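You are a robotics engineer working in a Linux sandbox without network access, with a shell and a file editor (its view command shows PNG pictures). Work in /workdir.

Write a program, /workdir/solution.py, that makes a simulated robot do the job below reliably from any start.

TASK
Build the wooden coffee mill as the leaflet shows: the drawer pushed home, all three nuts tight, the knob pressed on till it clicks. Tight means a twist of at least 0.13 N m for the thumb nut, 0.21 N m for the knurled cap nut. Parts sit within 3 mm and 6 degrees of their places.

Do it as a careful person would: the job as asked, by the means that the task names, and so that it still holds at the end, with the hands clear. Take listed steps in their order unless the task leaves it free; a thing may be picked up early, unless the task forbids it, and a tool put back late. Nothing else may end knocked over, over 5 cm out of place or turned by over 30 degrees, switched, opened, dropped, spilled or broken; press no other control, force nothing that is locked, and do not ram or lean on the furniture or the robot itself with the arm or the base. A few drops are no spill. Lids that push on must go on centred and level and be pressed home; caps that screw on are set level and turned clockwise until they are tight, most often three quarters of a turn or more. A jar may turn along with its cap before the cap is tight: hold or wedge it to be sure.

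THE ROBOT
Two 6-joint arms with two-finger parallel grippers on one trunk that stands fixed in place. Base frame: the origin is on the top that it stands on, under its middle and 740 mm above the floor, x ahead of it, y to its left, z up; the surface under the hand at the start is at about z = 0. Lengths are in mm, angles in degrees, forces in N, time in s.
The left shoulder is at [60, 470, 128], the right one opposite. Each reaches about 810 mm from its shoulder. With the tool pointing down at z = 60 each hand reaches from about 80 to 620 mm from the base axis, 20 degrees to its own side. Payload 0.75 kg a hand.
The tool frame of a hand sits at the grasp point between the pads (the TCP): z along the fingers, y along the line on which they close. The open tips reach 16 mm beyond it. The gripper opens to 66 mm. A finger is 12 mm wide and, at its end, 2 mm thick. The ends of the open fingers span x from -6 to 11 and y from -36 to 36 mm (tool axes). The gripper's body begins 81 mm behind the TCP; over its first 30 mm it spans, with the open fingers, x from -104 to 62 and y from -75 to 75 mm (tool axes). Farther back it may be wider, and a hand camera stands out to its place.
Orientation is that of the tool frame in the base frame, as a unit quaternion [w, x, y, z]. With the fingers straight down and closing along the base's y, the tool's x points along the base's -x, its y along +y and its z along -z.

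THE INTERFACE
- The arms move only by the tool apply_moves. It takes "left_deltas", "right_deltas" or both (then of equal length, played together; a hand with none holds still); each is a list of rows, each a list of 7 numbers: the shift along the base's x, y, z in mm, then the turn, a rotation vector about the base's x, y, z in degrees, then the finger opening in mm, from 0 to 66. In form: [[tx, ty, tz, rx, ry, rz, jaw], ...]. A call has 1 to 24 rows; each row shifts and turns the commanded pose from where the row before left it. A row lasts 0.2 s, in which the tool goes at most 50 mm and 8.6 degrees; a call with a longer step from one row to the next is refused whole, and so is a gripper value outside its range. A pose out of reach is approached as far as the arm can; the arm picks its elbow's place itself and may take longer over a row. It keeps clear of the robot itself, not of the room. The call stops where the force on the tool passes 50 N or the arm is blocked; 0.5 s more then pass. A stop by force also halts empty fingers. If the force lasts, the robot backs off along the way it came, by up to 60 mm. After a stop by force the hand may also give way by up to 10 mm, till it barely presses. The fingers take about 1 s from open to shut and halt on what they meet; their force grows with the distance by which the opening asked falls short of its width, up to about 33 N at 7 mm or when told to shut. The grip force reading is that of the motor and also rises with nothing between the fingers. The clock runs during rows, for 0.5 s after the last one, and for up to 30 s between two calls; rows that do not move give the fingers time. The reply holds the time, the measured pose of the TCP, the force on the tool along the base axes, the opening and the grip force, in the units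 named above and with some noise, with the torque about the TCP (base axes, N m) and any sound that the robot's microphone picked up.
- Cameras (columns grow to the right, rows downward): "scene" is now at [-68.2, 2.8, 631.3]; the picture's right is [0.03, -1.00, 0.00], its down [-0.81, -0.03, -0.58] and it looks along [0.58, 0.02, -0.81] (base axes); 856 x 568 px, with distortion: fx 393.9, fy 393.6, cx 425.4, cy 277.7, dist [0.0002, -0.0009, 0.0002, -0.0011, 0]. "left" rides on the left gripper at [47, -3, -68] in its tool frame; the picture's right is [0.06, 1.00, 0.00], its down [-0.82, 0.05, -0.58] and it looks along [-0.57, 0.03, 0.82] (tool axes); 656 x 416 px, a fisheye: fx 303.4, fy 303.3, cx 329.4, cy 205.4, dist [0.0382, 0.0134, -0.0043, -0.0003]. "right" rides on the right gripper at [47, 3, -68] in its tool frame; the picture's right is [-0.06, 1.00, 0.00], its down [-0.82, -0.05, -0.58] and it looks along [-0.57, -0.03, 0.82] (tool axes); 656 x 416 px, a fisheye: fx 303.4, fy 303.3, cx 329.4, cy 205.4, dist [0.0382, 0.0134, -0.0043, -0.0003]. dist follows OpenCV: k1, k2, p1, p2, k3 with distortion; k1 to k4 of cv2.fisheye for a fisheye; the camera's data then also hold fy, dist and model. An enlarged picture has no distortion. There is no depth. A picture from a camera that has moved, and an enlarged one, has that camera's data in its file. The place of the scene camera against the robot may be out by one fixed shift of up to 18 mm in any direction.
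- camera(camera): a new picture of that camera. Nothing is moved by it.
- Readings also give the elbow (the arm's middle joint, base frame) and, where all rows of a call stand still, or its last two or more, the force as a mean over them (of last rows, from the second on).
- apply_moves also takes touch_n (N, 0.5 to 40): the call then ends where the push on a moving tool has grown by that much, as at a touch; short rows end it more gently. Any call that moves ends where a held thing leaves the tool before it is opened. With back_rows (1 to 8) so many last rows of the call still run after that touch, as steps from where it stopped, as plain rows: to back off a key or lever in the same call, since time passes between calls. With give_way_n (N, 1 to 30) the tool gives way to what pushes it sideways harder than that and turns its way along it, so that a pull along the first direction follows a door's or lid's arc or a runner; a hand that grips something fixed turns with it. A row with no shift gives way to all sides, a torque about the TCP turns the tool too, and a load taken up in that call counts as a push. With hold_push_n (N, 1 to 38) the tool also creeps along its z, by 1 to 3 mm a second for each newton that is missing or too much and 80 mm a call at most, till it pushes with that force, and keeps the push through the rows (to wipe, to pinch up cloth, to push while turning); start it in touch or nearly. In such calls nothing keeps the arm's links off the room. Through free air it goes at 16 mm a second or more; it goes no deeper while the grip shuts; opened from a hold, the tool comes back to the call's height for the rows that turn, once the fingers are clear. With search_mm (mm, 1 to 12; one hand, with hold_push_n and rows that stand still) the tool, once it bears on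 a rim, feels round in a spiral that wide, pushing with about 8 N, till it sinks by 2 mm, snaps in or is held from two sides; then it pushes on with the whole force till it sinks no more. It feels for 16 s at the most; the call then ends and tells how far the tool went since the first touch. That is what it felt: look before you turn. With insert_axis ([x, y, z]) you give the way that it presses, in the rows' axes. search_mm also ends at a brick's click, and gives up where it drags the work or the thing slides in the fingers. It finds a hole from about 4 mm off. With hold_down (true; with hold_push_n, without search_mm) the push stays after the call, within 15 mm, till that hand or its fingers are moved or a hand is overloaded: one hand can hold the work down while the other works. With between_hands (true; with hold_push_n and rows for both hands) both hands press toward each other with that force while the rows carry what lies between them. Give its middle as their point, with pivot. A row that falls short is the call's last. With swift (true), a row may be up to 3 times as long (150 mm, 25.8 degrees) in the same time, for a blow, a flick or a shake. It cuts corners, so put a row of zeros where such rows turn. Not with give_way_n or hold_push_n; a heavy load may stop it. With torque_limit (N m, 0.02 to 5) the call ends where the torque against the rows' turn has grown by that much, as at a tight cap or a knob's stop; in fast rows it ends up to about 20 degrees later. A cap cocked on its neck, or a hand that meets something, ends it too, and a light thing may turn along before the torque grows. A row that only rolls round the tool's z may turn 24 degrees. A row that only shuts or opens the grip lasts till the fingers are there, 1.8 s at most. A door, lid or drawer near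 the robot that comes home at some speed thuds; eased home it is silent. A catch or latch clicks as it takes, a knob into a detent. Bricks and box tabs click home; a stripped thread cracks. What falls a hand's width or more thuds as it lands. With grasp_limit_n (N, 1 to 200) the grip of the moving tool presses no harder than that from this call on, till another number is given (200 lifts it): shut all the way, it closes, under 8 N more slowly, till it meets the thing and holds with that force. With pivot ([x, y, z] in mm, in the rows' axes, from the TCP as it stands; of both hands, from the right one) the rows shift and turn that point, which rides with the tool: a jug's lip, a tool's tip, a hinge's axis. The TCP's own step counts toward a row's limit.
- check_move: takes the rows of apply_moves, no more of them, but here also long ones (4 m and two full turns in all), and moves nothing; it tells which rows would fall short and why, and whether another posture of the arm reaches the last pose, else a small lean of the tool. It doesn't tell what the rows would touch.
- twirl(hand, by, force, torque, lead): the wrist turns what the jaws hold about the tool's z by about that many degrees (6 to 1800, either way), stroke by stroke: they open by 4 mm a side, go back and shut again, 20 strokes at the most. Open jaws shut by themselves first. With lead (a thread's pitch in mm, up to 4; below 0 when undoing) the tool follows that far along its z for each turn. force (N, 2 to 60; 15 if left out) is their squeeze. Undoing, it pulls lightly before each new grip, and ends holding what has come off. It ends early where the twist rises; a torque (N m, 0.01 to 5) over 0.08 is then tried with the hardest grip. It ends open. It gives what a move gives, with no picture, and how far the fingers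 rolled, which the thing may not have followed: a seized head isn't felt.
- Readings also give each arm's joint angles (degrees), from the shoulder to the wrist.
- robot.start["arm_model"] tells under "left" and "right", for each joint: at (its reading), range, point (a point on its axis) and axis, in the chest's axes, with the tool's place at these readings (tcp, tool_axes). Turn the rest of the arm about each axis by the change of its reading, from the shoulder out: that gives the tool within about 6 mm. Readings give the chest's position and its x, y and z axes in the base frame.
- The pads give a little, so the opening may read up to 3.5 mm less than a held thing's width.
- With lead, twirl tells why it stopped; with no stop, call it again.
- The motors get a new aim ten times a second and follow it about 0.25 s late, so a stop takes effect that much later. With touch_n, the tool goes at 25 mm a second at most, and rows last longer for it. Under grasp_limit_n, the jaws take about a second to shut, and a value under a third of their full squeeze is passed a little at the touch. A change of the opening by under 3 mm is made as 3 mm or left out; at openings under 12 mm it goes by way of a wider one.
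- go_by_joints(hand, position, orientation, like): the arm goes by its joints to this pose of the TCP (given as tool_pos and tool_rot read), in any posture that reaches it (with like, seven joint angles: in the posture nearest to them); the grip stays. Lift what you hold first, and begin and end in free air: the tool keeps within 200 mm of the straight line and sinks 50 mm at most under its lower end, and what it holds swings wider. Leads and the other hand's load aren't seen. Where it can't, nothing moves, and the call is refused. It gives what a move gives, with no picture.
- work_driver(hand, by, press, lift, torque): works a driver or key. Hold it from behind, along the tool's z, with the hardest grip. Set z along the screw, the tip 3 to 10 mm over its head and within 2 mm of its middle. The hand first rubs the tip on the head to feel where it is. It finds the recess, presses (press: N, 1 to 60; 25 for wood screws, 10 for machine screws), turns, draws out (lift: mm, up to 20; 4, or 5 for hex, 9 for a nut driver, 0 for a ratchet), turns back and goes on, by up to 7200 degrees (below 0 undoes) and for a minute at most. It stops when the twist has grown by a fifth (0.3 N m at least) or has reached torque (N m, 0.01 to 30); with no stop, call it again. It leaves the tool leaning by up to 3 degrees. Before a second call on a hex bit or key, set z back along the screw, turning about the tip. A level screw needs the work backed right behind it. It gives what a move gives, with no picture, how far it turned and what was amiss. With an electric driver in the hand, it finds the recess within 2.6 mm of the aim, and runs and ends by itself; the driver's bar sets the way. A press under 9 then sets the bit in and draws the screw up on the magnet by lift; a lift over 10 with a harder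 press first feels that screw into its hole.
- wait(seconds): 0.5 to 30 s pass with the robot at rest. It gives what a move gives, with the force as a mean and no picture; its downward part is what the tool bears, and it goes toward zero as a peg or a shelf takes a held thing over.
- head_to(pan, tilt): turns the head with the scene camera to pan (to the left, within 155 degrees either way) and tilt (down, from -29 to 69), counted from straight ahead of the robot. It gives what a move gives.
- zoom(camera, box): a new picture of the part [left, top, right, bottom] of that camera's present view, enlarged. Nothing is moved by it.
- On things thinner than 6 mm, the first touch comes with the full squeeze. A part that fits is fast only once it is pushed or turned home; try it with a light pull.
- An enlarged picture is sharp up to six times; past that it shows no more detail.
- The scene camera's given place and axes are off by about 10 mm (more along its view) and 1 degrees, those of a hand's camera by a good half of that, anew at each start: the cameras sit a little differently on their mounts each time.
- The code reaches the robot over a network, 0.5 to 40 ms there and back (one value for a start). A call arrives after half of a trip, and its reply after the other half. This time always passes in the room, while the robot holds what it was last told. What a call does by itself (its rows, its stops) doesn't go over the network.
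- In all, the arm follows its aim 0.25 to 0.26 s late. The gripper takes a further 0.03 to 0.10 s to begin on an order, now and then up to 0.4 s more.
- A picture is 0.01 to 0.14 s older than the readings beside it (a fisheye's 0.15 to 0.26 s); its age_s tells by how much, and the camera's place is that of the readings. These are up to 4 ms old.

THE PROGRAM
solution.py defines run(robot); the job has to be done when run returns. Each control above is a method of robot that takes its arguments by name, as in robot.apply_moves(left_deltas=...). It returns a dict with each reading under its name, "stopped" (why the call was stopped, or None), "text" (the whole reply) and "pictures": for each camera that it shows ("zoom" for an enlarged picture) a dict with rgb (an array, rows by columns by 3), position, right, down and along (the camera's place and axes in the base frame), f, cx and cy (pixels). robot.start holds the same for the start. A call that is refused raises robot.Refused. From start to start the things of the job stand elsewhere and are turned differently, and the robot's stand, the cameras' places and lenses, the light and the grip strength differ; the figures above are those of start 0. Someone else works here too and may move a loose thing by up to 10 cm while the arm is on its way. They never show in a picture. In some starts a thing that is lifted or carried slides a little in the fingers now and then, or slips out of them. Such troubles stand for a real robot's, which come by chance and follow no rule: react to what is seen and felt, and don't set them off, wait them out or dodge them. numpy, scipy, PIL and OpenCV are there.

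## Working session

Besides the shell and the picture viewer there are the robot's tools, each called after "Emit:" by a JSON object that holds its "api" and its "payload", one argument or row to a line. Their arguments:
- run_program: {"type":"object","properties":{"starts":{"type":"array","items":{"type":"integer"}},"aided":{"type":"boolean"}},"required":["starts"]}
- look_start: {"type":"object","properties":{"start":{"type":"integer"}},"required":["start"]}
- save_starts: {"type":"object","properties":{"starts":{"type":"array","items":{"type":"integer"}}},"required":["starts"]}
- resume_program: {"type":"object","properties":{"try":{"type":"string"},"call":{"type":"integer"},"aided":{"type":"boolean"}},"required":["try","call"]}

Start 0 reads:
clock: 0.0
left_tool_pos: [372.1, 274.7, 247.7]
left_tool_rot: [-0.006, 0.001, 1.0, 0.004]
left_ft_force: [-0.8, -0.3, -0.1]
left_ft_torque: [-0.07, 0.01, -0.01]
left_finger_gap: 66.1
left_grip_force: 0.1
left_joint angles: [32.1, 2.4, 0.0, 83.4, 0.0, 95.1, 32.0]
left_elbow: [121.1, 432.1, 424.9]
right_tool_pos: [344.5, -73.7, 246.1]
right_tool_rot: [-0.005, -0.003, 1.0, -0.007]
right_ft_force: [0.7, 0.6, 1.2]
right_ft_torque: [-0.03, 0.03, 0.01]
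right_finger_gap: 66.1
right_grip_force: 0.0
right_joint angles: [54.3, 31.0, 0.0, 41.3, 0.0, 108.7, 54.0]
right_elbow: [179.9, -303.1, 355.0]
chest position: [0.1, -0.0, 128.2]
chest axes: [[1.0, 0.0, 0.0], [0.0, 1.0, 0.0], [0.0, 0.0, 1.0]]
head pan, tilt: [1.8, 54.5]
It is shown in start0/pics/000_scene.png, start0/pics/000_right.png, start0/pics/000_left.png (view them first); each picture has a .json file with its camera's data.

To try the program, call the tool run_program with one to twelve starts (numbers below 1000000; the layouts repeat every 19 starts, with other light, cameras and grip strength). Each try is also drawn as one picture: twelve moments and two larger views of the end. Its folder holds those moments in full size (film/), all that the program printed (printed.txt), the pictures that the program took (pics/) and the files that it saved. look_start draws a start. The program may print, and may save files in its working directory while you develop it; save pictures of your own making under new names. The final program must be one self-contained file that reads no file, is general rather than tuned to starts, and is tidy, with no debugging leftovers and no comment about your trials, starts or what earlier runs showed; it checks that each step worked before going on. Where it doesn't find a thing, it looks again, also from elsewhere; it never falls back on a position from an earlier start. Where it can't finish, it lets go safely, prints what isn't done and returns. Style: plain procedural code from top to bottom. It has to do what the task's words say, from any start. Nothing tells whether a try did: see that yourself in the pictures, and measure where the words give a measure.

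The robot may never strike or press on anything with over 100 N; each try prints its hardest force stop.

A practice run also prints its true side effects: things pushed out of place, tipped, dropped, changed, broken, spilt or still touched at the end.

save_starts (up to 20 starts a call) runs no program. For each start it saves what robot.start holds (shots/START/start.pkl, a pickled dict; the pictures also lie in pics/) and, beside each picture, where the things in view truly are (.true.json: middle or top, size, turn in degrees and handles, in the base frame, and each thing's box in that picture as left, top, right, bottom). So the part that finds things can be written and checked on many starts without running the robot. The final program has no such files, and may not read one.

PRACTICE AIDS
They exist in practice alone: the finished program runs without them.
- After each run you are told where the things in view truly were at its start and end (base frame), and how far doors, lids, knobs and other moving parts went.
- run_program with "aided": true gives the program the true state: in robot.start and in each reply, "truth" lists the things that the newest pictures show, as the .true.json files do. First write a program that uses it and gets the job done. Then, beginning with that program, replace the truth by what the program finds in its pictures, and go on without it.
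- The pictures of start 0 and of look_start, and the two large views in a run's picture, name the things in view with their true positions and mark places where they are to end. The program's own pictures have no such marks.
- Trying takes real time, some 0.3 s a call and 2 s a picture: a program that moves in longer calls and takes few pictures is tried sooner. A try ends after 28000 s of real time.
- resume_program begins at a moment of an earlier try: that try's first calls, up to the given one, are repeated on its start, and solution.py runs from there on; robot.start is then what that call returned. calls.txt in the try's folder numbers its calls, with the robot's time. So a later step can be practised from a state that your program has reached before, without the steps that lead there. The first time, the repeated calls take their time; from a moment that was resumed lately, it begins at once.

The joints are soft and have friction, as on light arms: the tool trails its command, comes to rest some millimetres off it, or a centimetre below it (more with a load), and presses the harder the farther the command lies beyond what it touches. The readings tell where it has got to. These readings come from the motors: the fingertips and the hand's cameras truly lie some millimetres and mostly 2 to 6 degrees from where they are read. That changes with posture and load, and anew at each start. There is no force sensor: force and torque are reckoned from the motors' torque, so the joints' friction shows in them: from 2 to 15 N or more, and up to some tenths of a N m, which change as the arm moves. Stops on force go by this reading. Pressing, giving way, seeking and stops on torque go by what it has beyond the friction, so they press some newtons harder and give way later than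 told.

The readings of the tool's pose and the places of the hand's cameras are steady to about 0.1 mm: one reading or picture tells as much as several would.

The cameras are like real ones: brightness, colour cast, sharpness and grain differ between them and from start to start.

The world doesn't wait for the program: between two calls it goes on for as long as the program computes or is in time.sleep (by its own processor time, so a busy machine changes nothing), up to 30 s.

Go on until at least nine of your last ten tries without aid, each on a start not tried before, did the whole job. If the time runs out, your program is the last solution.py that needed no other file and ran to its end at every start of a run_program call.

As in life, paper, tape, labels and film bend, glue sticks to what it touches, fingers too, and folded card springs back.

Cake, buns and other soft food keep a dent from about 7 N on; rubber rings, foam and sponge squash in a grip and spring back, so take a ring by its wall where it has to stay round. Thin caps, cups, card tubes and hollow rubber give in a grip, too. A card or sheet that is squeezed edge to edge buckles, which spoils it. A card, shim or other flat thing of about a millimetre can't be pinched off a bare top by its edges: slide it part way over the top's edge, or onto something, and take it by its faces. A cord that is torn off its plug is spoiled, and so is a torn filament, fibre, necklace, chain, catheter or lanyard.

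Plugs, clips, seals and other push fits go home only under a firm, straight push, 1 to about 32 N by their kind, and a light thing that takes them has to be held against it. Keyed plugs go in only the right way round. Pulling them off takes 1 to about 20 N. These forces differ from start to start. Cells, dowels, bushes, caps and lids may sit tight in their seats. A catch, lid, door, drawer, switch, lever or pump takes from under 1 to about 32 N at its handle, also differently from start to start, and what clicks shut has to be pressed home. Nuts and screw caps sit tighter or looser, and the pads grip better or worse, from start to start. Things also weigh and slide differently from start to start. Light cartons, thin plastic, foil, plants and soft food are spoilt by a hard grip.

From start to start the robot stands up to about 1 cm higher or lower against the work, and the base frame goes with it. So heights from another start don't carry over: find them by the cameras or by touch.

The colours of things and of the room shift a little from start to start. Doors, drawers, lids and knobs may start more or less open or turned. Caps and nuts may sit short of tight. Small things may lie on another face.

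```bash
cd /workdir; ls -laR . | head -50; cat start0/pics/*.json; nproc; free -g; python3 -c "import cv2, scipy, numpy; print(cv2.__version__, scipy.__version__, numpy.__version__)"; pip list 2>/dev/null
```

```text
.:
total 16
drwxr-xr-x  4 agent agent 4096 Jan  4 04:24 .
drwxr-xr-x 22 root  root  4096 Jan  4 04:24 ..
drwxr-xr-x  2 agent agent 4096 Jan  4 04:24 pics
drwxr-xr-x  3 agent agent 4096 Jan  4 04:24 start0

./pics:
total 8
drwxr-xr-x 2 agent agent 4096 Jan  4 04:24 .
drwxr-xr-x 4 agent agent 4096 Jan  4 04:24 ..

./start0:
total 12
drwxr-xr-x 3 agent agent 4096 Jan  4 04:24 .
drwxr-xr-x 4 agent agent 4096 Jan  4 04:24 ..
drwxr-xr-x 2 agent agent 4096 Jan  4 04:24 pics

./start0/pics:
total 1312
drwxr-xr-x 2 agent agent   4096 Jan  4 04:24 .
drwxr-xr-x 3 agent agent   4096 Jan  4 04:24 ..
-rw-r--r-- 1 agent agent    272 Jan  1  1970 000_left.json
-rw-r--r-- 1 agent agent 313640 Jan  1  1970 000_left.png
-rw-r--r-- 1 agent agent    273 Jan  1  1970 000_right.json
-rw-r--r-- 1 agent agent 357580 Jan  1  1970 000_right.png
-rw-r--r-- 1 agent agent    269 Jan  1  1970 000_scene.json
-rw-r--r-- 1 agent agent 645584 Jan  1  1970 000_scene.png
{"position": [326.8, 271.3, 315.9], "right": [-0.0584, 0.9983, 0.0093], "down": [0.8234, 0.0429, 0.5659], "along": [0.5645, 0.0406, -0.8244], "f": 303.4, "cx": 329.4, "cy": 205.4, "fy": 303.3, "dist": [0.0382, 0.0134, -0.0043, -0.0003], "model": "fisheye", "age_s": 0.235}{"position": [298.5, -69.4, 315.6], "right": [0.0546, 0.9984, -0.0144], "down": [0.8224, -0.0367, 0.5676], "along": [0.5662, -0.0428, -0.8231], "f": 303.4, "cx": 329.4, "cy": 205.4, "fy": 303.3, "dist": [0.0382, 0.0134, -0.0043, -0.0003], "model": "fisheye", "age_s": 0.22}{"position": [-68.2, 2.8, 631.3], "right": [0.031, -0.9995, 0.0], "down": [-0.8135, -0.0252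, -0.581], "along": [0.5807, 0.018, -0.8139], "f": 393.9, "cx": 425.4, "cy": 277.7, "fy": 393.6, "dist": [0.0002, -0.0009, 0.0002, -0.0011, 0], "model": "radial", "age_s": 0.089}2
               total        used        free      shared  buff/cache   available
Mem:               3           0           3           0           0           3
Swap:              0           0           0
4.12.0 1.16.1 2.3.5
```

View /workdir/start0/pics/000_scene.png

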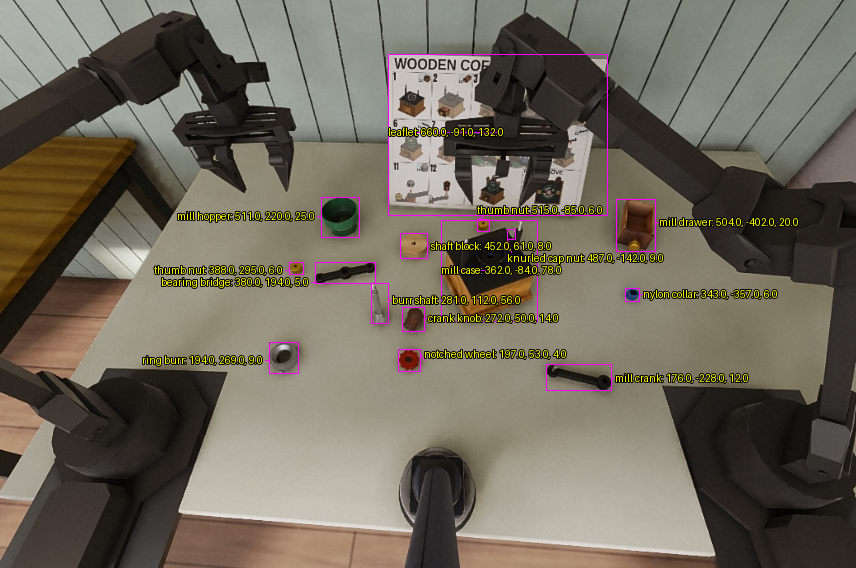

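View /workdir/start0/pics/000_right.png

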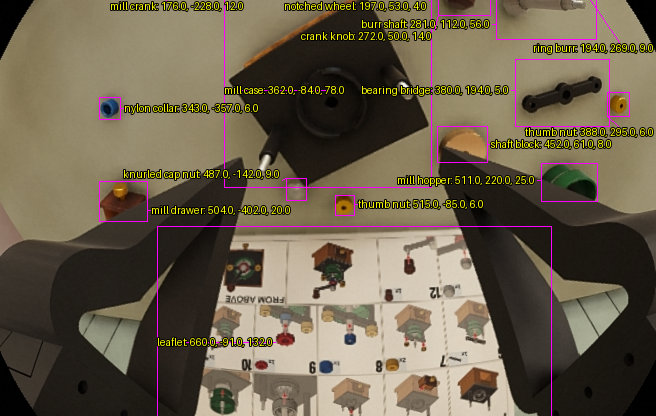

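View /workdir/start0/pics/000_left.png

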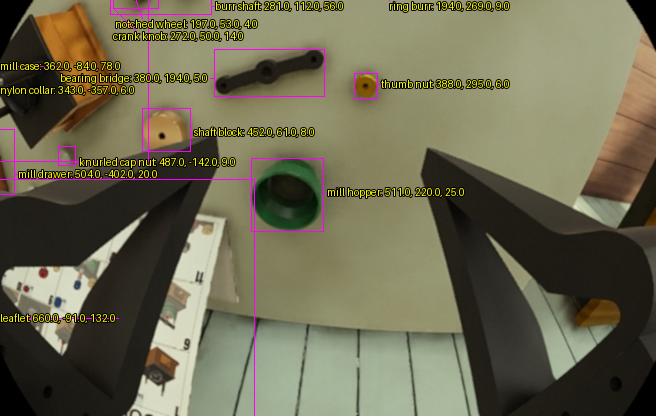

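```bash
cd /workdir; cat > solution.py <<'E'
import numpy as np
def run(robot):
    print({k:(v if k!='pictures' else None) for k,v in robot.start.items()})
    r=robot.apply_moves(right_deltas=[[-5,-30,5,0,0,0,66]]*9, left_deltas=[[-5,10,5,0,0,0,66]]*9)
    print(r['text'])
    r=robot.head_to(pan=-6,tilt=35)
    print(r['text'])
    r=robot.camera(camera='scene')
    print(r['text'])
    p=r['pictures']['scene']
    def px(P):
        d=np.array(P)-np.array(p['position'])
        return p['cx']+p['f']*d@p['right']/(d@p['along']),p['cy']+p['f']*d@p['down']/(d@p['along'])
    u,v=px([660,-91,132])
    print(u,v)
    r=robot.zoom(camera='scene',box=[int(u-130),int(v-95),int(u+130),int(v+85)])
    print(r['text'])
    for j in range(3):
        for i in range(3):
            x=int(u-120+80*i); y=int(v-75+52*j)
            robot.zoom(camera='scene',box=[x-5,y-4,x+85,y+56])
E
```

```text
(no output)
```

Emit:
{"api": "run_program", "payload": {
  "starts": [0],
  "aided": true
}}

```text
start 0: the program ran to its end; ended at 4 s after 13 calls; force stops 0; side effects: none; picture: runs/001_start0/film.png
truly, at the start (base frame, mm): mill case middle [362.0, -84.0, 78.0], turned 114.0 degrees; burr shaft middle [281.0, 112.0, 56.0], turned 138.0 degrees; ring burr middle [194.0, 269.0, 9.0], turned 91.0 degrees; mill hopper middle [511.0, 220.0, 25.0], turned -118.0 degrees; bearing bridge middle [380.0, 194.0, 5.0], turned 107.0 degrees; nylon collar middle [343.0, -357.0, 6.0], turned -111.0 degrees; notched wheel middle [197.0, 53.0, 4.0], turned 173.0 degrees; mill crank middle [176.0, -228.0, 12.0], turned 77.0 degrees; mill drawer middle [504.0, -402.0, 20.0], turned -108.0 degrees; thumb nut middle [388.0, 295.0, 6.0], turned 55.0 degrees; thumb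 nut middle [515.0, -85.0, 6.0], turned -132.0 degrees; knurled cap nut middle [487.0, -142.0, 9.0], turned 137.0 degrees; crank knob middle [272.0, 50.0, 14.0], turned 156.0 degrees; shaft block middle [452.0, 61.0, 8.0], turned -92.0 degrees; leaflet middle [660.0, -91.0, 132.0], turned -93.0 degrees
truly, at the end (base frame, mm): mill case middle [362.0, -84.0, 78.0], turned 114.0 degrees; burr shaft middle [281.0, 112.0, 56.0], turned 138.0 degrees; ring burr middle [194.0, 269.0, 9.0], turned 91.0 degrees; mill hopper middle [511.0, 220.0, 25.0], turned -118.0 degrees; bearing bridge middle [380.0, 194.0, 5.0], turned 107.0 degrees; nylon collar middle [343.0, -357.0, 6.0], turned -111.0 degrees; notched wheel middle [197.0, 53.0, 4.0], turned 173.0 degrees; mill crank middle [176.0, -228.0, 12.0], turned 77.0 degrees; mill drawer middle [504.0, -402.0, 20.0], turned -108.0 degrees; thumb nut middle [388.0, 295.0, 6.0], turned 55.0 degrees; thumb nut middle [515.0, -85.0, 6.0], turned -132.0 degrees; knurled cap nut middle [487.0, -142.0, 9.0], turned 137.0 degrees; crank knob middle [272.0, 50.0, 14.0], turned 156.0 degrees; shaft block middle [452.0, 61.0, 8.0], turned -92.0 degrees
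'tcp': [371.9, 274.5, 119.7], 'tool_axes': [[-0.9999, 0.0015, 0.012], [0.0016, 1.0, 0.0088], [-0.012, 0.0088, -0.9999]]}, 'right': {'at': [54.3, 30.99, 0.0, 41.3, 0.04, 108.71, 53.96], 'range': [[-175.0, 175.0], [-104.0, 70.0], [0.0, 0.0], [2.0, 178.0], [-175.0, 175.0], [-105.0, 126.0], [-175.0, 175.0]], 'point': [[60.0, -470.0, -48.0], [60.0, -470.0, 0.0], [60.0, -470.0, 0.0], [179.9, -303.1, 226.6], [291.1, -148.4, 287.4], [346.7, -71.0, 317.8], [345.6, -72.5, 213.1]], 'axis': [[0.0, 0.0, 1.0], [-0.8121, 0.5836, 0.0], [0.0, 0.0, 0.0], [-0.8121, 0.5836, 0.0], [0.5559, 0.7736, 0.3042], [-0.8122, 0.5834, 0.0007], [-0.0107, -0.0138, -0.9998]], 'slides': [False, False, False, False, False, False, False], 'tcp': [344.6, -73.8, 118.1], 'tool_axes': [[-0.9999, -0.0052, 0.01], [-0.0054, 0.9999, -0.0137], [-0.0099, -0.0138, -0.9999]]}}}
clock: 2.4
left_tool_pos: [328.6, 361.7, 292.1]
left_tool_rot: [-0.003, 0.0, 1.0, 0.003]
left_ft_force: [7.2, -3.2, 5.1]
left_ft_torque: [-0.07, -0.2, 0.02]
left_finger_gap: 66.1
left_grip_force: 0.0
left_joint angles: [22.1, -11.8, 0.0, 90.6, -0.2, 101.8, 22.0]
left_elbow: [56.8, 471.1, 433.9]
right_tool_pos: [301.4, -342.3, 297.0]
right_tool_rot: [-0.003, -0.003, 1.0, -0.001]
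right_ft_force: [7.2, 3.6, 4.7]
right_ft_torque: [0.18, -0.22, 0.01]
right_finger_gap: 66.1
right_grip_force: 0.0
right_joint angles: [27.9, -14.8, 0.0, 92.6, 0.0, 102.5, 27.6]
right_elbow: [43.0, -479.1, 432.9]
left joints allow a turn about the tool's z of: [190.0, -150.0]
right joints allow a turn about the tool's z of: [140.0, -200.0]
chest position: [0.1, -0.0, 128.2]
chest axes: [[1.0, 0.0, 0.0], [0.0, 1.0, 0.0], [0.0, 0.0, 1.0]]
head pan, tilt: [1.8, 54.5]
clock: 3.6
left_tool_pos: [328.5, 361.7, 292.1]
left_tool_rot: [-0.004, 0.0, 1.0, 0.003]
left_ft_force: [7.7, -4.0, 4.5]
left_ft_torque: [-0.11, -0.21, 0.03]
left_finger_gap: 66.1
left_grip_force: 0.0
left_joint angles: [22.1, -11.8, 0.0, 90.6, -0.2, 101.8, 22.0]
left_elbow: [56.8, 471.1, 433.9]
right_tool_pos: [300.4, -342.4, 296.4]
right_tool_rot: [-0.004, -0.003, 1.0, -0.002]
right_ft_force: [6.7, 3.7, 3.1]
right_ft_torque: [0.12, -0.3, -0.01]
right_finger_gap: 66.1
right_grip_force: 0.1
right_joint angles: [27.9, -14.8, 0.0, 92.7, 0.1, 102.7, 27.5]
right_elbow: [43.0, -479.1, 432.9]
chest position: [0.1, -0.0, 128.2]
chest axes: [[1.0, 0.0, 0.0], [0.0, 1.0, 0.0], [0.0, 0.0, 1.0]]
head pan, tilt: [-5.9, 35.1]
taken
428.00440143232964 290.735381327082
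3.15 times; it has an f, cx and cy of its own
```

Emit:
{"api": "save_starts", "payload": {
  "starts": [0,1,2,3,4,5,6,7,8,9,10,11,12,13,14,15,16,17,18]
}}

```text
shots/0: start.pkl, pics/000_scene.true.json, pics/000_right.true.json, pics/000_left.true.json
shots/1: start.pkl, pics/000_scene.true.json, pics/000_right.true.json, pics/000_left.true.json
shots/2: start.pkl, pics/000_scene.true.json, pics/000_right.true.json, pics/000_left.true.json
shots/3: start.pkl, pics/000_scene.true.json, pics/000_right.true.json, pics/000_left.true.json
shots/4: start.pkl, pics/000_scene.true.json, pics/000_right.true.json, pics/000_left.true.json
shots/5: start.pkl, pics/000_scene.true.json, pics/000_right.true.json, pics/000_left.true.json
shots/6: start.pkl, pics/000_scene.true.json, pics/000_right.true.json, pics/000_left.true.json
shots/7: start.pkl, pics/000_scene.true.json, pics/000_right.true.json, pics/000_left.true.json
shots/8: start.pkl, pics/000_scene.true.json, pics/000_right.true.json, pics/000_left.true.json
shots/9: start.pkl, pics/000_scene.true.json, pics/000_right.true.json, pics/000_left.true.json
shots/10: start.pkl, pics/000_scene.true.json, pics/000_right.true.json, pics/000_left.true.json
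shots/11: start.pkl, pics/000_scene.true.json, pics/000_right.true.json, pics/000_left.true.json
shots/12: start.pkl, pics/000_scene.true.json, pics/000_right.true.json, pics/000_left.true.json
shots/13: start.pkl, pics/000_scene.true.json, pics/000_right.true.json, pics/000_left.true.json
shots/14: start.pkl, pics/000_scene.true.json, pics/000_right.true.json, pics/000_left.true.json
shots/15: start.pkl, pics/000_scene.true.json, pics/000_right.true.json, pics/000_left.true.json
shots/16: start.pkl, pics/000_scene.true.json, pics/000_right.true.json, pics/000_left.true.json
shots/17: start.pkl, pics/000_scene.true.json, pics/000_right.true.json, pics/000_left.true.json
shots/18: start.pkl, pics/000_scene.true.json, pics/000_right.true.json, pics/000_left.true.json
```

```bash
cd /workdir; ls -R runs/001_start0; cat runs/001_start0/printed.txt | head -5; cat runs/001_start0/calls.txt; cat shots/0/pics/000_scene.true.json
```

```text
runs/001_start0:
calls.txt
film
film.png
pics
printed.txt
solution.py

runs/001_start0/film:
00_0s.png
01_0s.png
02_0s.png
03_4s.png
04_4s.png
05_4s.png
06_4s.png
07_4s.png
08_4s.png
09_4s.png
10_4s.png
11_4s.png

runs/001_start0/pics:
000_left.json
000_left.png
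000_right.json
000_right.png
000_scene.json
000_scene.png
003_scene.json
003_scene.png
004_zoom.json
004_zoom.png
005_zoom.json
005_zoom.png
006_zoom.json
006_zoom.png
007_zoom.json
007_zoom.png
008_zoom.json
008_zoom.png
009_zoom.json
009_zoom.png
010_zoom.json
010_zoom.png
011_zoom.json
011_zoom.png
012_zoom.json
012_zoom.png
013_zoom.json
013_zoom.png
{'stopped': None, 'text': 'clock: 0.0\nleft_tool_pos: [372.1, 274.7, 247.7]\nleft_tool_rot: [-0.006, 0.001, 1.0, 0.004]\nleft_ft_force: [-0.8, -0.3, -0.1]\nleft_ft_torque: [-0.07, 0.01, -0.01]\nleft_finger_gap: 66.1\nleft_grip_force: 0.1\nleft_joint angles: [32.1, 2.4, 0.0, 83.4, 0.0, 95.1, 32.0]\nleft_elbow: [121.1, 432.1, 424.9]\nright_tool_pos: [344.5, -73.7, 246.1]\nright_tool_rot: [-0.005, -0.003, 1.0, -0.007]\nright_ft_force: [0.7, 0.6, 1.2]\nright_ft_torque: [-0.03, 0.03, 0.01]\nright_finger_gap: 66.1\nright_grip_force: 0.0\nright_joint angles: [54.3, 31.0, 0.0, 41.3, 0.0, 108.7, 54.0]\nright_elbow: [179.9, -303.1, 355.0]\nchest position: [0.1, -0.0, 128.2]\nchest axes: [[1.0, 0.0, 0.0], [0.0, 1.0, 0.0], [0.0, 0.0, 1.0]]\nhead pan, tilt: [1.8, 54.5]', 'clock': 0.0, 'left_tool_pos': [372.1, 274.7, 247.7], 'left_tool_rot': [-0.006, 0.001, 1.0, 0.004], 'left_ft_force': [-0.8, -0.3, -0.1], 'left_ft_torque': [-0.07, 0.01, -0.01], 'left_finger_gap': 66.1, 'left_grip_force': 0.1, 'left_joint angles': [32.1, 2.4, 0.0, 83.4, 0.0, 95.1, 32.0], 'left_elbow': [121.1, 432.1, 424.9], 'right_tool_pos': [344.5, -73.7, 246.1], 'right_tool_rot': [-0.005, -0.003, 1.0, -0.007], 'right_ft_force': [0.7, 0.6, 1.2], 'right_ft_torque': [-0.03, 0.03, 0.01], 'right_finger_gap': 66.1, 'right_grip_force': 0.0, 'right_joint angles': [54.3, 31.0, 0.0, 41.3, 0.0, 108.7, 54.0], 'right_elbow': [179.9, -303.1, 355.0], 'chest position': [0.1, -0.0,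 128.2], 'chest axes': [[1.0, 0.0, 0.0], [0.0, 1.0, 0.0], [0.0, 0.0, 1.0]], 'head pan, tilt': [1.8, 54.5], 'truth': [{'name': 'mill case', 'centre': [362.0, -84.0, 78.0], 'size': [136.0, 128.0, 156.0], 'yaw': 114.0, 'tilt': 0, 'foot_top_z': [0.0, 156.0]}, {'name': 'burr shaft', 'centre': [281.0, 112.0, 56.0], 'size': [30.0, 30.0, 111.0], 'yaw': 138.0, 'tilt': 0, 'foot_top_z': [0.0, 111.0]}, {'name': 'ring burr', 'centre': [194.0, 269.0, 9.0], 'size': [44.0, 53.0, 19.0], 'yaw': 91.0, 'tilt': 0, 'foot_top_z': [0.0, 19.0]}, {'name': 'mill hopper', 'centre': [511.0, 220.0, 25.0], 'size': [76.0, 76.0, 50.0], 'yaw': -118.0, 'tilt': 0, 'foot_top_z': [0.0, 50.0]}, {'name': 'bearing bridge', 'centre': [380.0, 194.0, 5.0], 'size': [118.0, 25.0, 10.0], 'yaw': 107.0, 'tilt': 0, 'foot_top_z': [0.0, 10.0]}, {'name': 'nylon collar', 'centre': [343.0, -357.0, 6.0], 'size': [20.0, 20.0, 13.0], 'yaw': -111.0, 'tilt': 0, 'foot_top_z': [0.0, 13.0]}, {'name': 'notched wheel', 'centre': [197.0, 53.0, 4.0], 'size': [35.0, 35.0, 9.0], 'yaw': 173.0, 'tilt': 0, 'foot_top_z': [0.0, 9.0]}, {'name': 'mill crank', 'centre': [176.0, -228.0, 12.0], 'size': [101.0, 22.0, 25.0], 'yaw': 77.0, 'tilt': 0, 'foot_top_z': [0.0, 25.0]}, {'name': 'mill drawer', 'centre': [504.0, -402.0, 20.0], 'size': [58.0, 124.0, 40.0], 'yaw': -108.0, 'tilt': 0, 'foot_top_z': [0.0, 40.0]}, {'name': 'thumb nut', 'centre': [388.0, 295.0, 6.0], 'size': [21.0, 21.0, 13.0], 'yaw': 55.0, 'tilt': 0, 'foot_top_z': [0.0, 13.0]}, {'name': 'thumb nut', 'centre': [515.0, -85.0, 6.0], 'size': [21.0, 21.0, 13.0], 'yaw': -132.0, 'tilt': 0, 'foot_top_z': [0.0, 13.0]}, {'name': 'knurled cap nut', 'centre': [487.0, -142.0, 9.0], 'size': [22.0, 22.0, 19.0], 'yaw': 137.0, 'tilt': 0, 'foot_top_z': [0.0, 19.0]}, {'name': 'crank knob', 'centre': [272.0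, 50.0, 14.0], 'size': [30.0, 30.0, 38.0], 'yaw': 156.0, 'tilt': 82, 'foot_top_z': [-4.0, 32.0]}, {'name': 'shaft block', 'centre': [452.0, 61.0, 8.0], 'size': [54.0, 54.0, 16.0], 'yaw': -92.0, 'tilt': 0, 'foot_top_z': [0.0, 16.0]}, {'name': 'leaflet', 'centre': [660.0, -91.0, 132.0], 'size': [420.0, 193.0, 265.0], 'yaw': -93.0, 'tilt': 0, 'foot_top_z': [0.0, 265.0]}], 'pictures': None, 'arm_model': {'left': {'at': [32.1, 2.38, 0.0, 83.39, -0.04, 95.12, 31.97], 'range': [[-175.0, 175.0], [-104.0, 70.0], [0.0, 0.0], [2.0, 178.0], [-175.0, 175.0], [-105.0, 126.0], [-175.0, 175.0]], 'point': [[60.0, 470.0, -48.0], [60.0, 470.0, 0.0], [60.0, 470.0, 0.0], [120.9, 431.8, 297.3], [289.9, 325.8, 312.1], [374.4, 272.8, 319.4], [373.0, 273.7, 214.7]], 'axis': [[0.0, 0.0, -1.0], [0.5315, 0.8471, 0.0], [0.0, 0.0, 0.0], [0.5315, 0.8471, 0.0], [-0.8448, 0.53, -0.0738], [0.5314, 0.8471, 0.0007], [0.0128, -0.0088, 0.9999]], 'slides': [False, False, False, False, False, False, False], 'tcp': [371.9, 274.5, 119.7], 'tool_axes': [[-0.9999, 0.0015, 0.012], [0.0016, 1.0, 0.0088], [-0.012, 0.0088, -0.9999]]}, 'right': {'at': [54.3, 30.99, 0.0, 41.3, 0.04, 108.71, 53.96], 'range': [[-175.0, 175.0], [-104.0, 70.0], [0.0, 0.0], [2.0, 178.0], [-175.0, 175.0], [-105.0, 126.0], [-175.0, 175.0]], 'point': [[60.0, -470.0, -48.0], [60.0, -470.0, 0.0], [60.0, -470.0, 0.0], [179.9, -303.1, 226.6], [291.1, -148.4, 287.4], [346.7, -71.0, 317.8], [345.6, -72.5, 213.1]], 'axis': [[0.0, 0.0, 1.0], [-0.8121, 0.5836, 0.0], [0.0, 0.0, 0.0], [-0.8121, 0.5836, 0.0], [0.5559, 0.7736, 0.3042], [-0.8122, 0.5834, 0.0007], [-0.0107, -0.0138, -0.9998]], 'slides': [False, False, False, False, False, False, False], 'tcp': [344.6, -73.8, 118.1], 'tool_axes': [[-0.9999, -0.0052, 0.01], [-0.0054, 0.9999, -0.0137], [-0.0099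, -0.0138, -0.9999]]}}}
clock: 2.4
left_tool_pos: [328.6, 361.7, 292.1]
left_tool_rot: [-0.003, 0.0, 1.0, 0.003]
left_ft_force: [7.2, -3.2, 5.1]
1 2.4 s apply_moves
2 3.6 s head_to
3 3.6 s camera
4 3.7 s zoom
5 3.7 s zoom
6 3.8 s zoom
7 3.8 s zoom
8 3.9 s zoom
9 3.9 s zoom
10 4.0 s zoom
11 4.0 s zoom
12 4.0 s zoom
13 4.1 s zoom
{"time_s": 0.0, "things": [{"name": "mill case", "centre": [362.0, -84.0, 78.0], "size": [136.0, 128.0, 156.0], "yaw": 114.0, "tilt": 0, "foot_top_z": [0.0, 156.0], "box": [441, 220, 537, 321]}, {"name": "burr shaft", "centre": [281.0, 112.0, 56.0], "size": [30.0, 30.0, 111.0], "yaw": 138.0, "tilt": 0, "foot_top_z": [0.0, 111.0], "box": [371, 283, 388, 323]}, {"name": "ring burr", "centre": [194.0, 269.0, 9.0], "size": [44.0, 53.0, 19.0], "yaw": 91.0, "tilt": 0, "foot_top_z": [0.0, 19.0], "box": [269, 342, 298, 373]}, {"name": "mill hopper", "centre": [511.0, 220.0, 25.0], "size": [76.0, 76.0, 50.0], "yaw": -118.0, "tilt": 0, "foot_top_z": [0.0, 50.0], "box": [321, 197, 359, 237]}, {"name": "bearing bridge", "centre": [380.0, 194.0, 5.0], "size": [118.0, 25.0, 10.0], "yaw": 107.0, "tilt": 0, "foot_top_z": [0.0, 10.0], "box": [315, 262, 375, 283]}, {"name": "nylon collar", "centre": [343.0, -357.0, 6.0], "size": [20.0, 20.0, 13.0], "yaw": -111.0, "tilt": 0, "foot_top_z": [0.0, 13.0], "box": [625, 288, 639, 301]}, {"name": "notched wheel", "centre": [197.0, 53.0, 4.0], "size": [35.0, 35.0, 9.0], "yaw": 173.0, "tilt": 0, "foot_top_z": [0.0, 9.0], "box": [398, 349, 420, 371]}, {"name": "mill crank", "centre": [176.0, -228.0, 12.0], "size": [101.0, 22.0, 25.0], "yaw": 77.0, "tilt": 0, "foot_top_z": [0.0, 25.0], "box": [546, 364, 611, 390]}, {"name": "mill drawer", "centre": [504.0, -402.0, 20.0], "size": [58.0, 124.0, 40.0], "yaw": -108.0, "tilt": 0, "foot_top_z":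 [0.0, 40.0], "box": [616, 199, 655, 251]}, {"name": "thumb nut", "centre": [388.0, 295.0, 6.0], "size": [21.0, 21.0, 13.0], "yaw": 55.0, "tilt": 0, "foot_top_z": [0.0, 13.0], "box": [289, 262, 303, 274]}, {"name": "thumb nut", "centre": [515.0, -85.0, 6.0], "size": [21.0, 21.0, 13.0], "yaw": -132.0, "tilt": 0, "foot_top_z": [0.0, 13.0], "box": [477, 219, 489, 231]}, {"name": "knurled cap nut", "centre": [487.0, -142.0, 9.0], "size": [22.0, 22.0, 19.0], "yaw": 137.0, "tilt": 0, "foot_top_z": [0.0, 19.0], "box": [507, 229, 515, 239]}, {"name": "crank knob", "centre": [272.0, 50.0, 14.0], "size": [30.0, 30.0, 38.0], "yaw": 156.0, "tilt": 82, "foot_top_z": [-4.0, 32.0], "box": [402, 307, 424, 331]}, {"name": "shaft block", "centre": [452.0, 61.0, 8.0], "size": [54.0, 54.0, 16.0], "yaw": -92.0, "tilt": 0, "foot_top_z": [0.0, 16.0], "box": [400, 233, 427, 258]}, {"name": "leaflet", "centre": [660.0, -91.0, 132.0], "size": [420.0, 193.0, 265.0], "yaw": -93.0, "tilt": 0, "foot_top_z": [0.0, 265.0], "box": [388, 54, 607, 215]}]}
```

View /workdir/runs/001_start0/film.png

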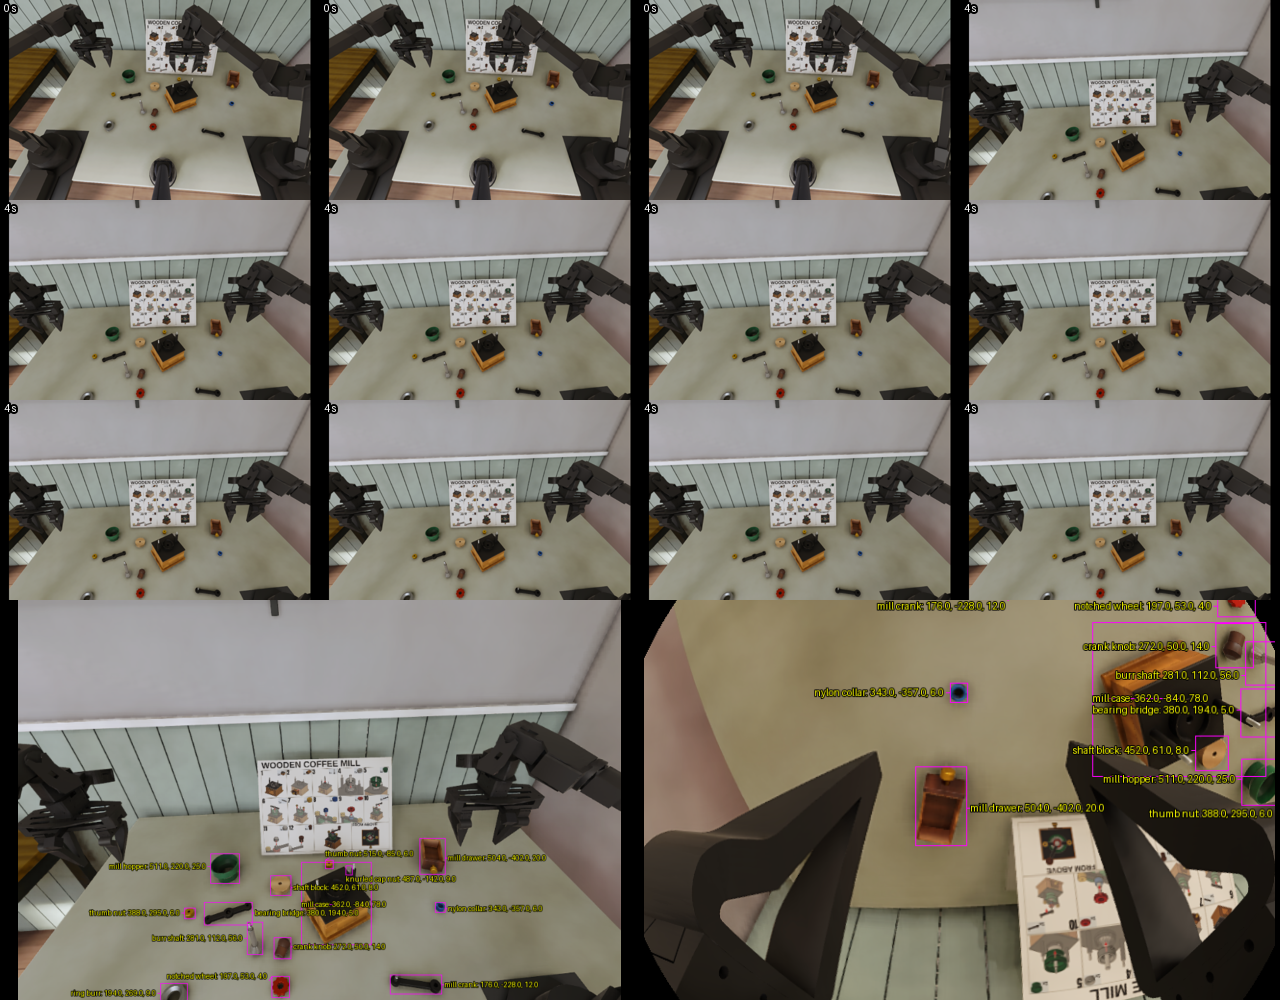

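View /workdir/runs/001_start0/pics/004_zoom.png

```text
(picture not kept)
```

View /workdir/runs/001_start0/pics/005_zoom.png

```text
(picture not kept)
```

```bash
cd /workdir; cat runs/001_start0/pics/005_zoom.json; python3 -c "
from PIL import Image
print(Image.open('runs/001_start0/pics/005_zoom.png').size)"
```

```text
{"position": [-45.5, -11.9, 666.7], "right": [-0.1032, -0.9947, 0.0], "down": [-0.5718, 0.0593, -0.8183], "along": [0.8139, -0.0844, -0.5748], "f": 3728.9, "cx": 1159.8, "cy": 631.6, "age_s": 0.085}(856, 569)
```

```bash
cd /workdir; cat > mont.py <<'E'
import sys
from PIL import Image, ImageDraw
def mont(files,out,cols=3,w=None,crop=None):
    ims=[Image.open(f).convert('RGB') for f in files]
    if crop: ims=[i.crop(crop) for i in ims]
    if w: ims=[i.resize((w,int(i.height*w/i.width)),Image.LANCZOS) for i in ims]
    W=max(i.width for i in ims);H=max(i.height for i in ims)
    rows=(len(ims)+cols-1)//cols
    M=Image.new('RGB',(W*cols,H*rows))
    for k,i in enumerate(ims):
        ImageDraw.Draw(i).text((3,3),'/'.join(files[k].split('/')[-3:]).replace('/pics','').replace('.png',''),fill=(255,255,0))
        M.paste(i,((k%cols)*W,(k//cols)*H))
    M.save(out)
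if __name__=='__main__':
    mont(sys.argv[4:],sys.argv[1],int(sys.argv[2]),int(sys.argv[3]) or None)
E
python3 mont.py m.png 2 0 runs/001_start0/pics/00[6-9]_zoom.png;python3 mont.py m2.png 2 0 runs/001_start0/pics/01[0-3]_zoom.png; python3 mont.py m3.png 3 640 shots/{1,2,3,4,5,6,7,8,9}/pics/000_scene.png;python3 mont.py m4.png 3 640 shots/{10,11,12,13,14,15,16,17,18}/pics/000_scene.png
```

```text
(no output)
```

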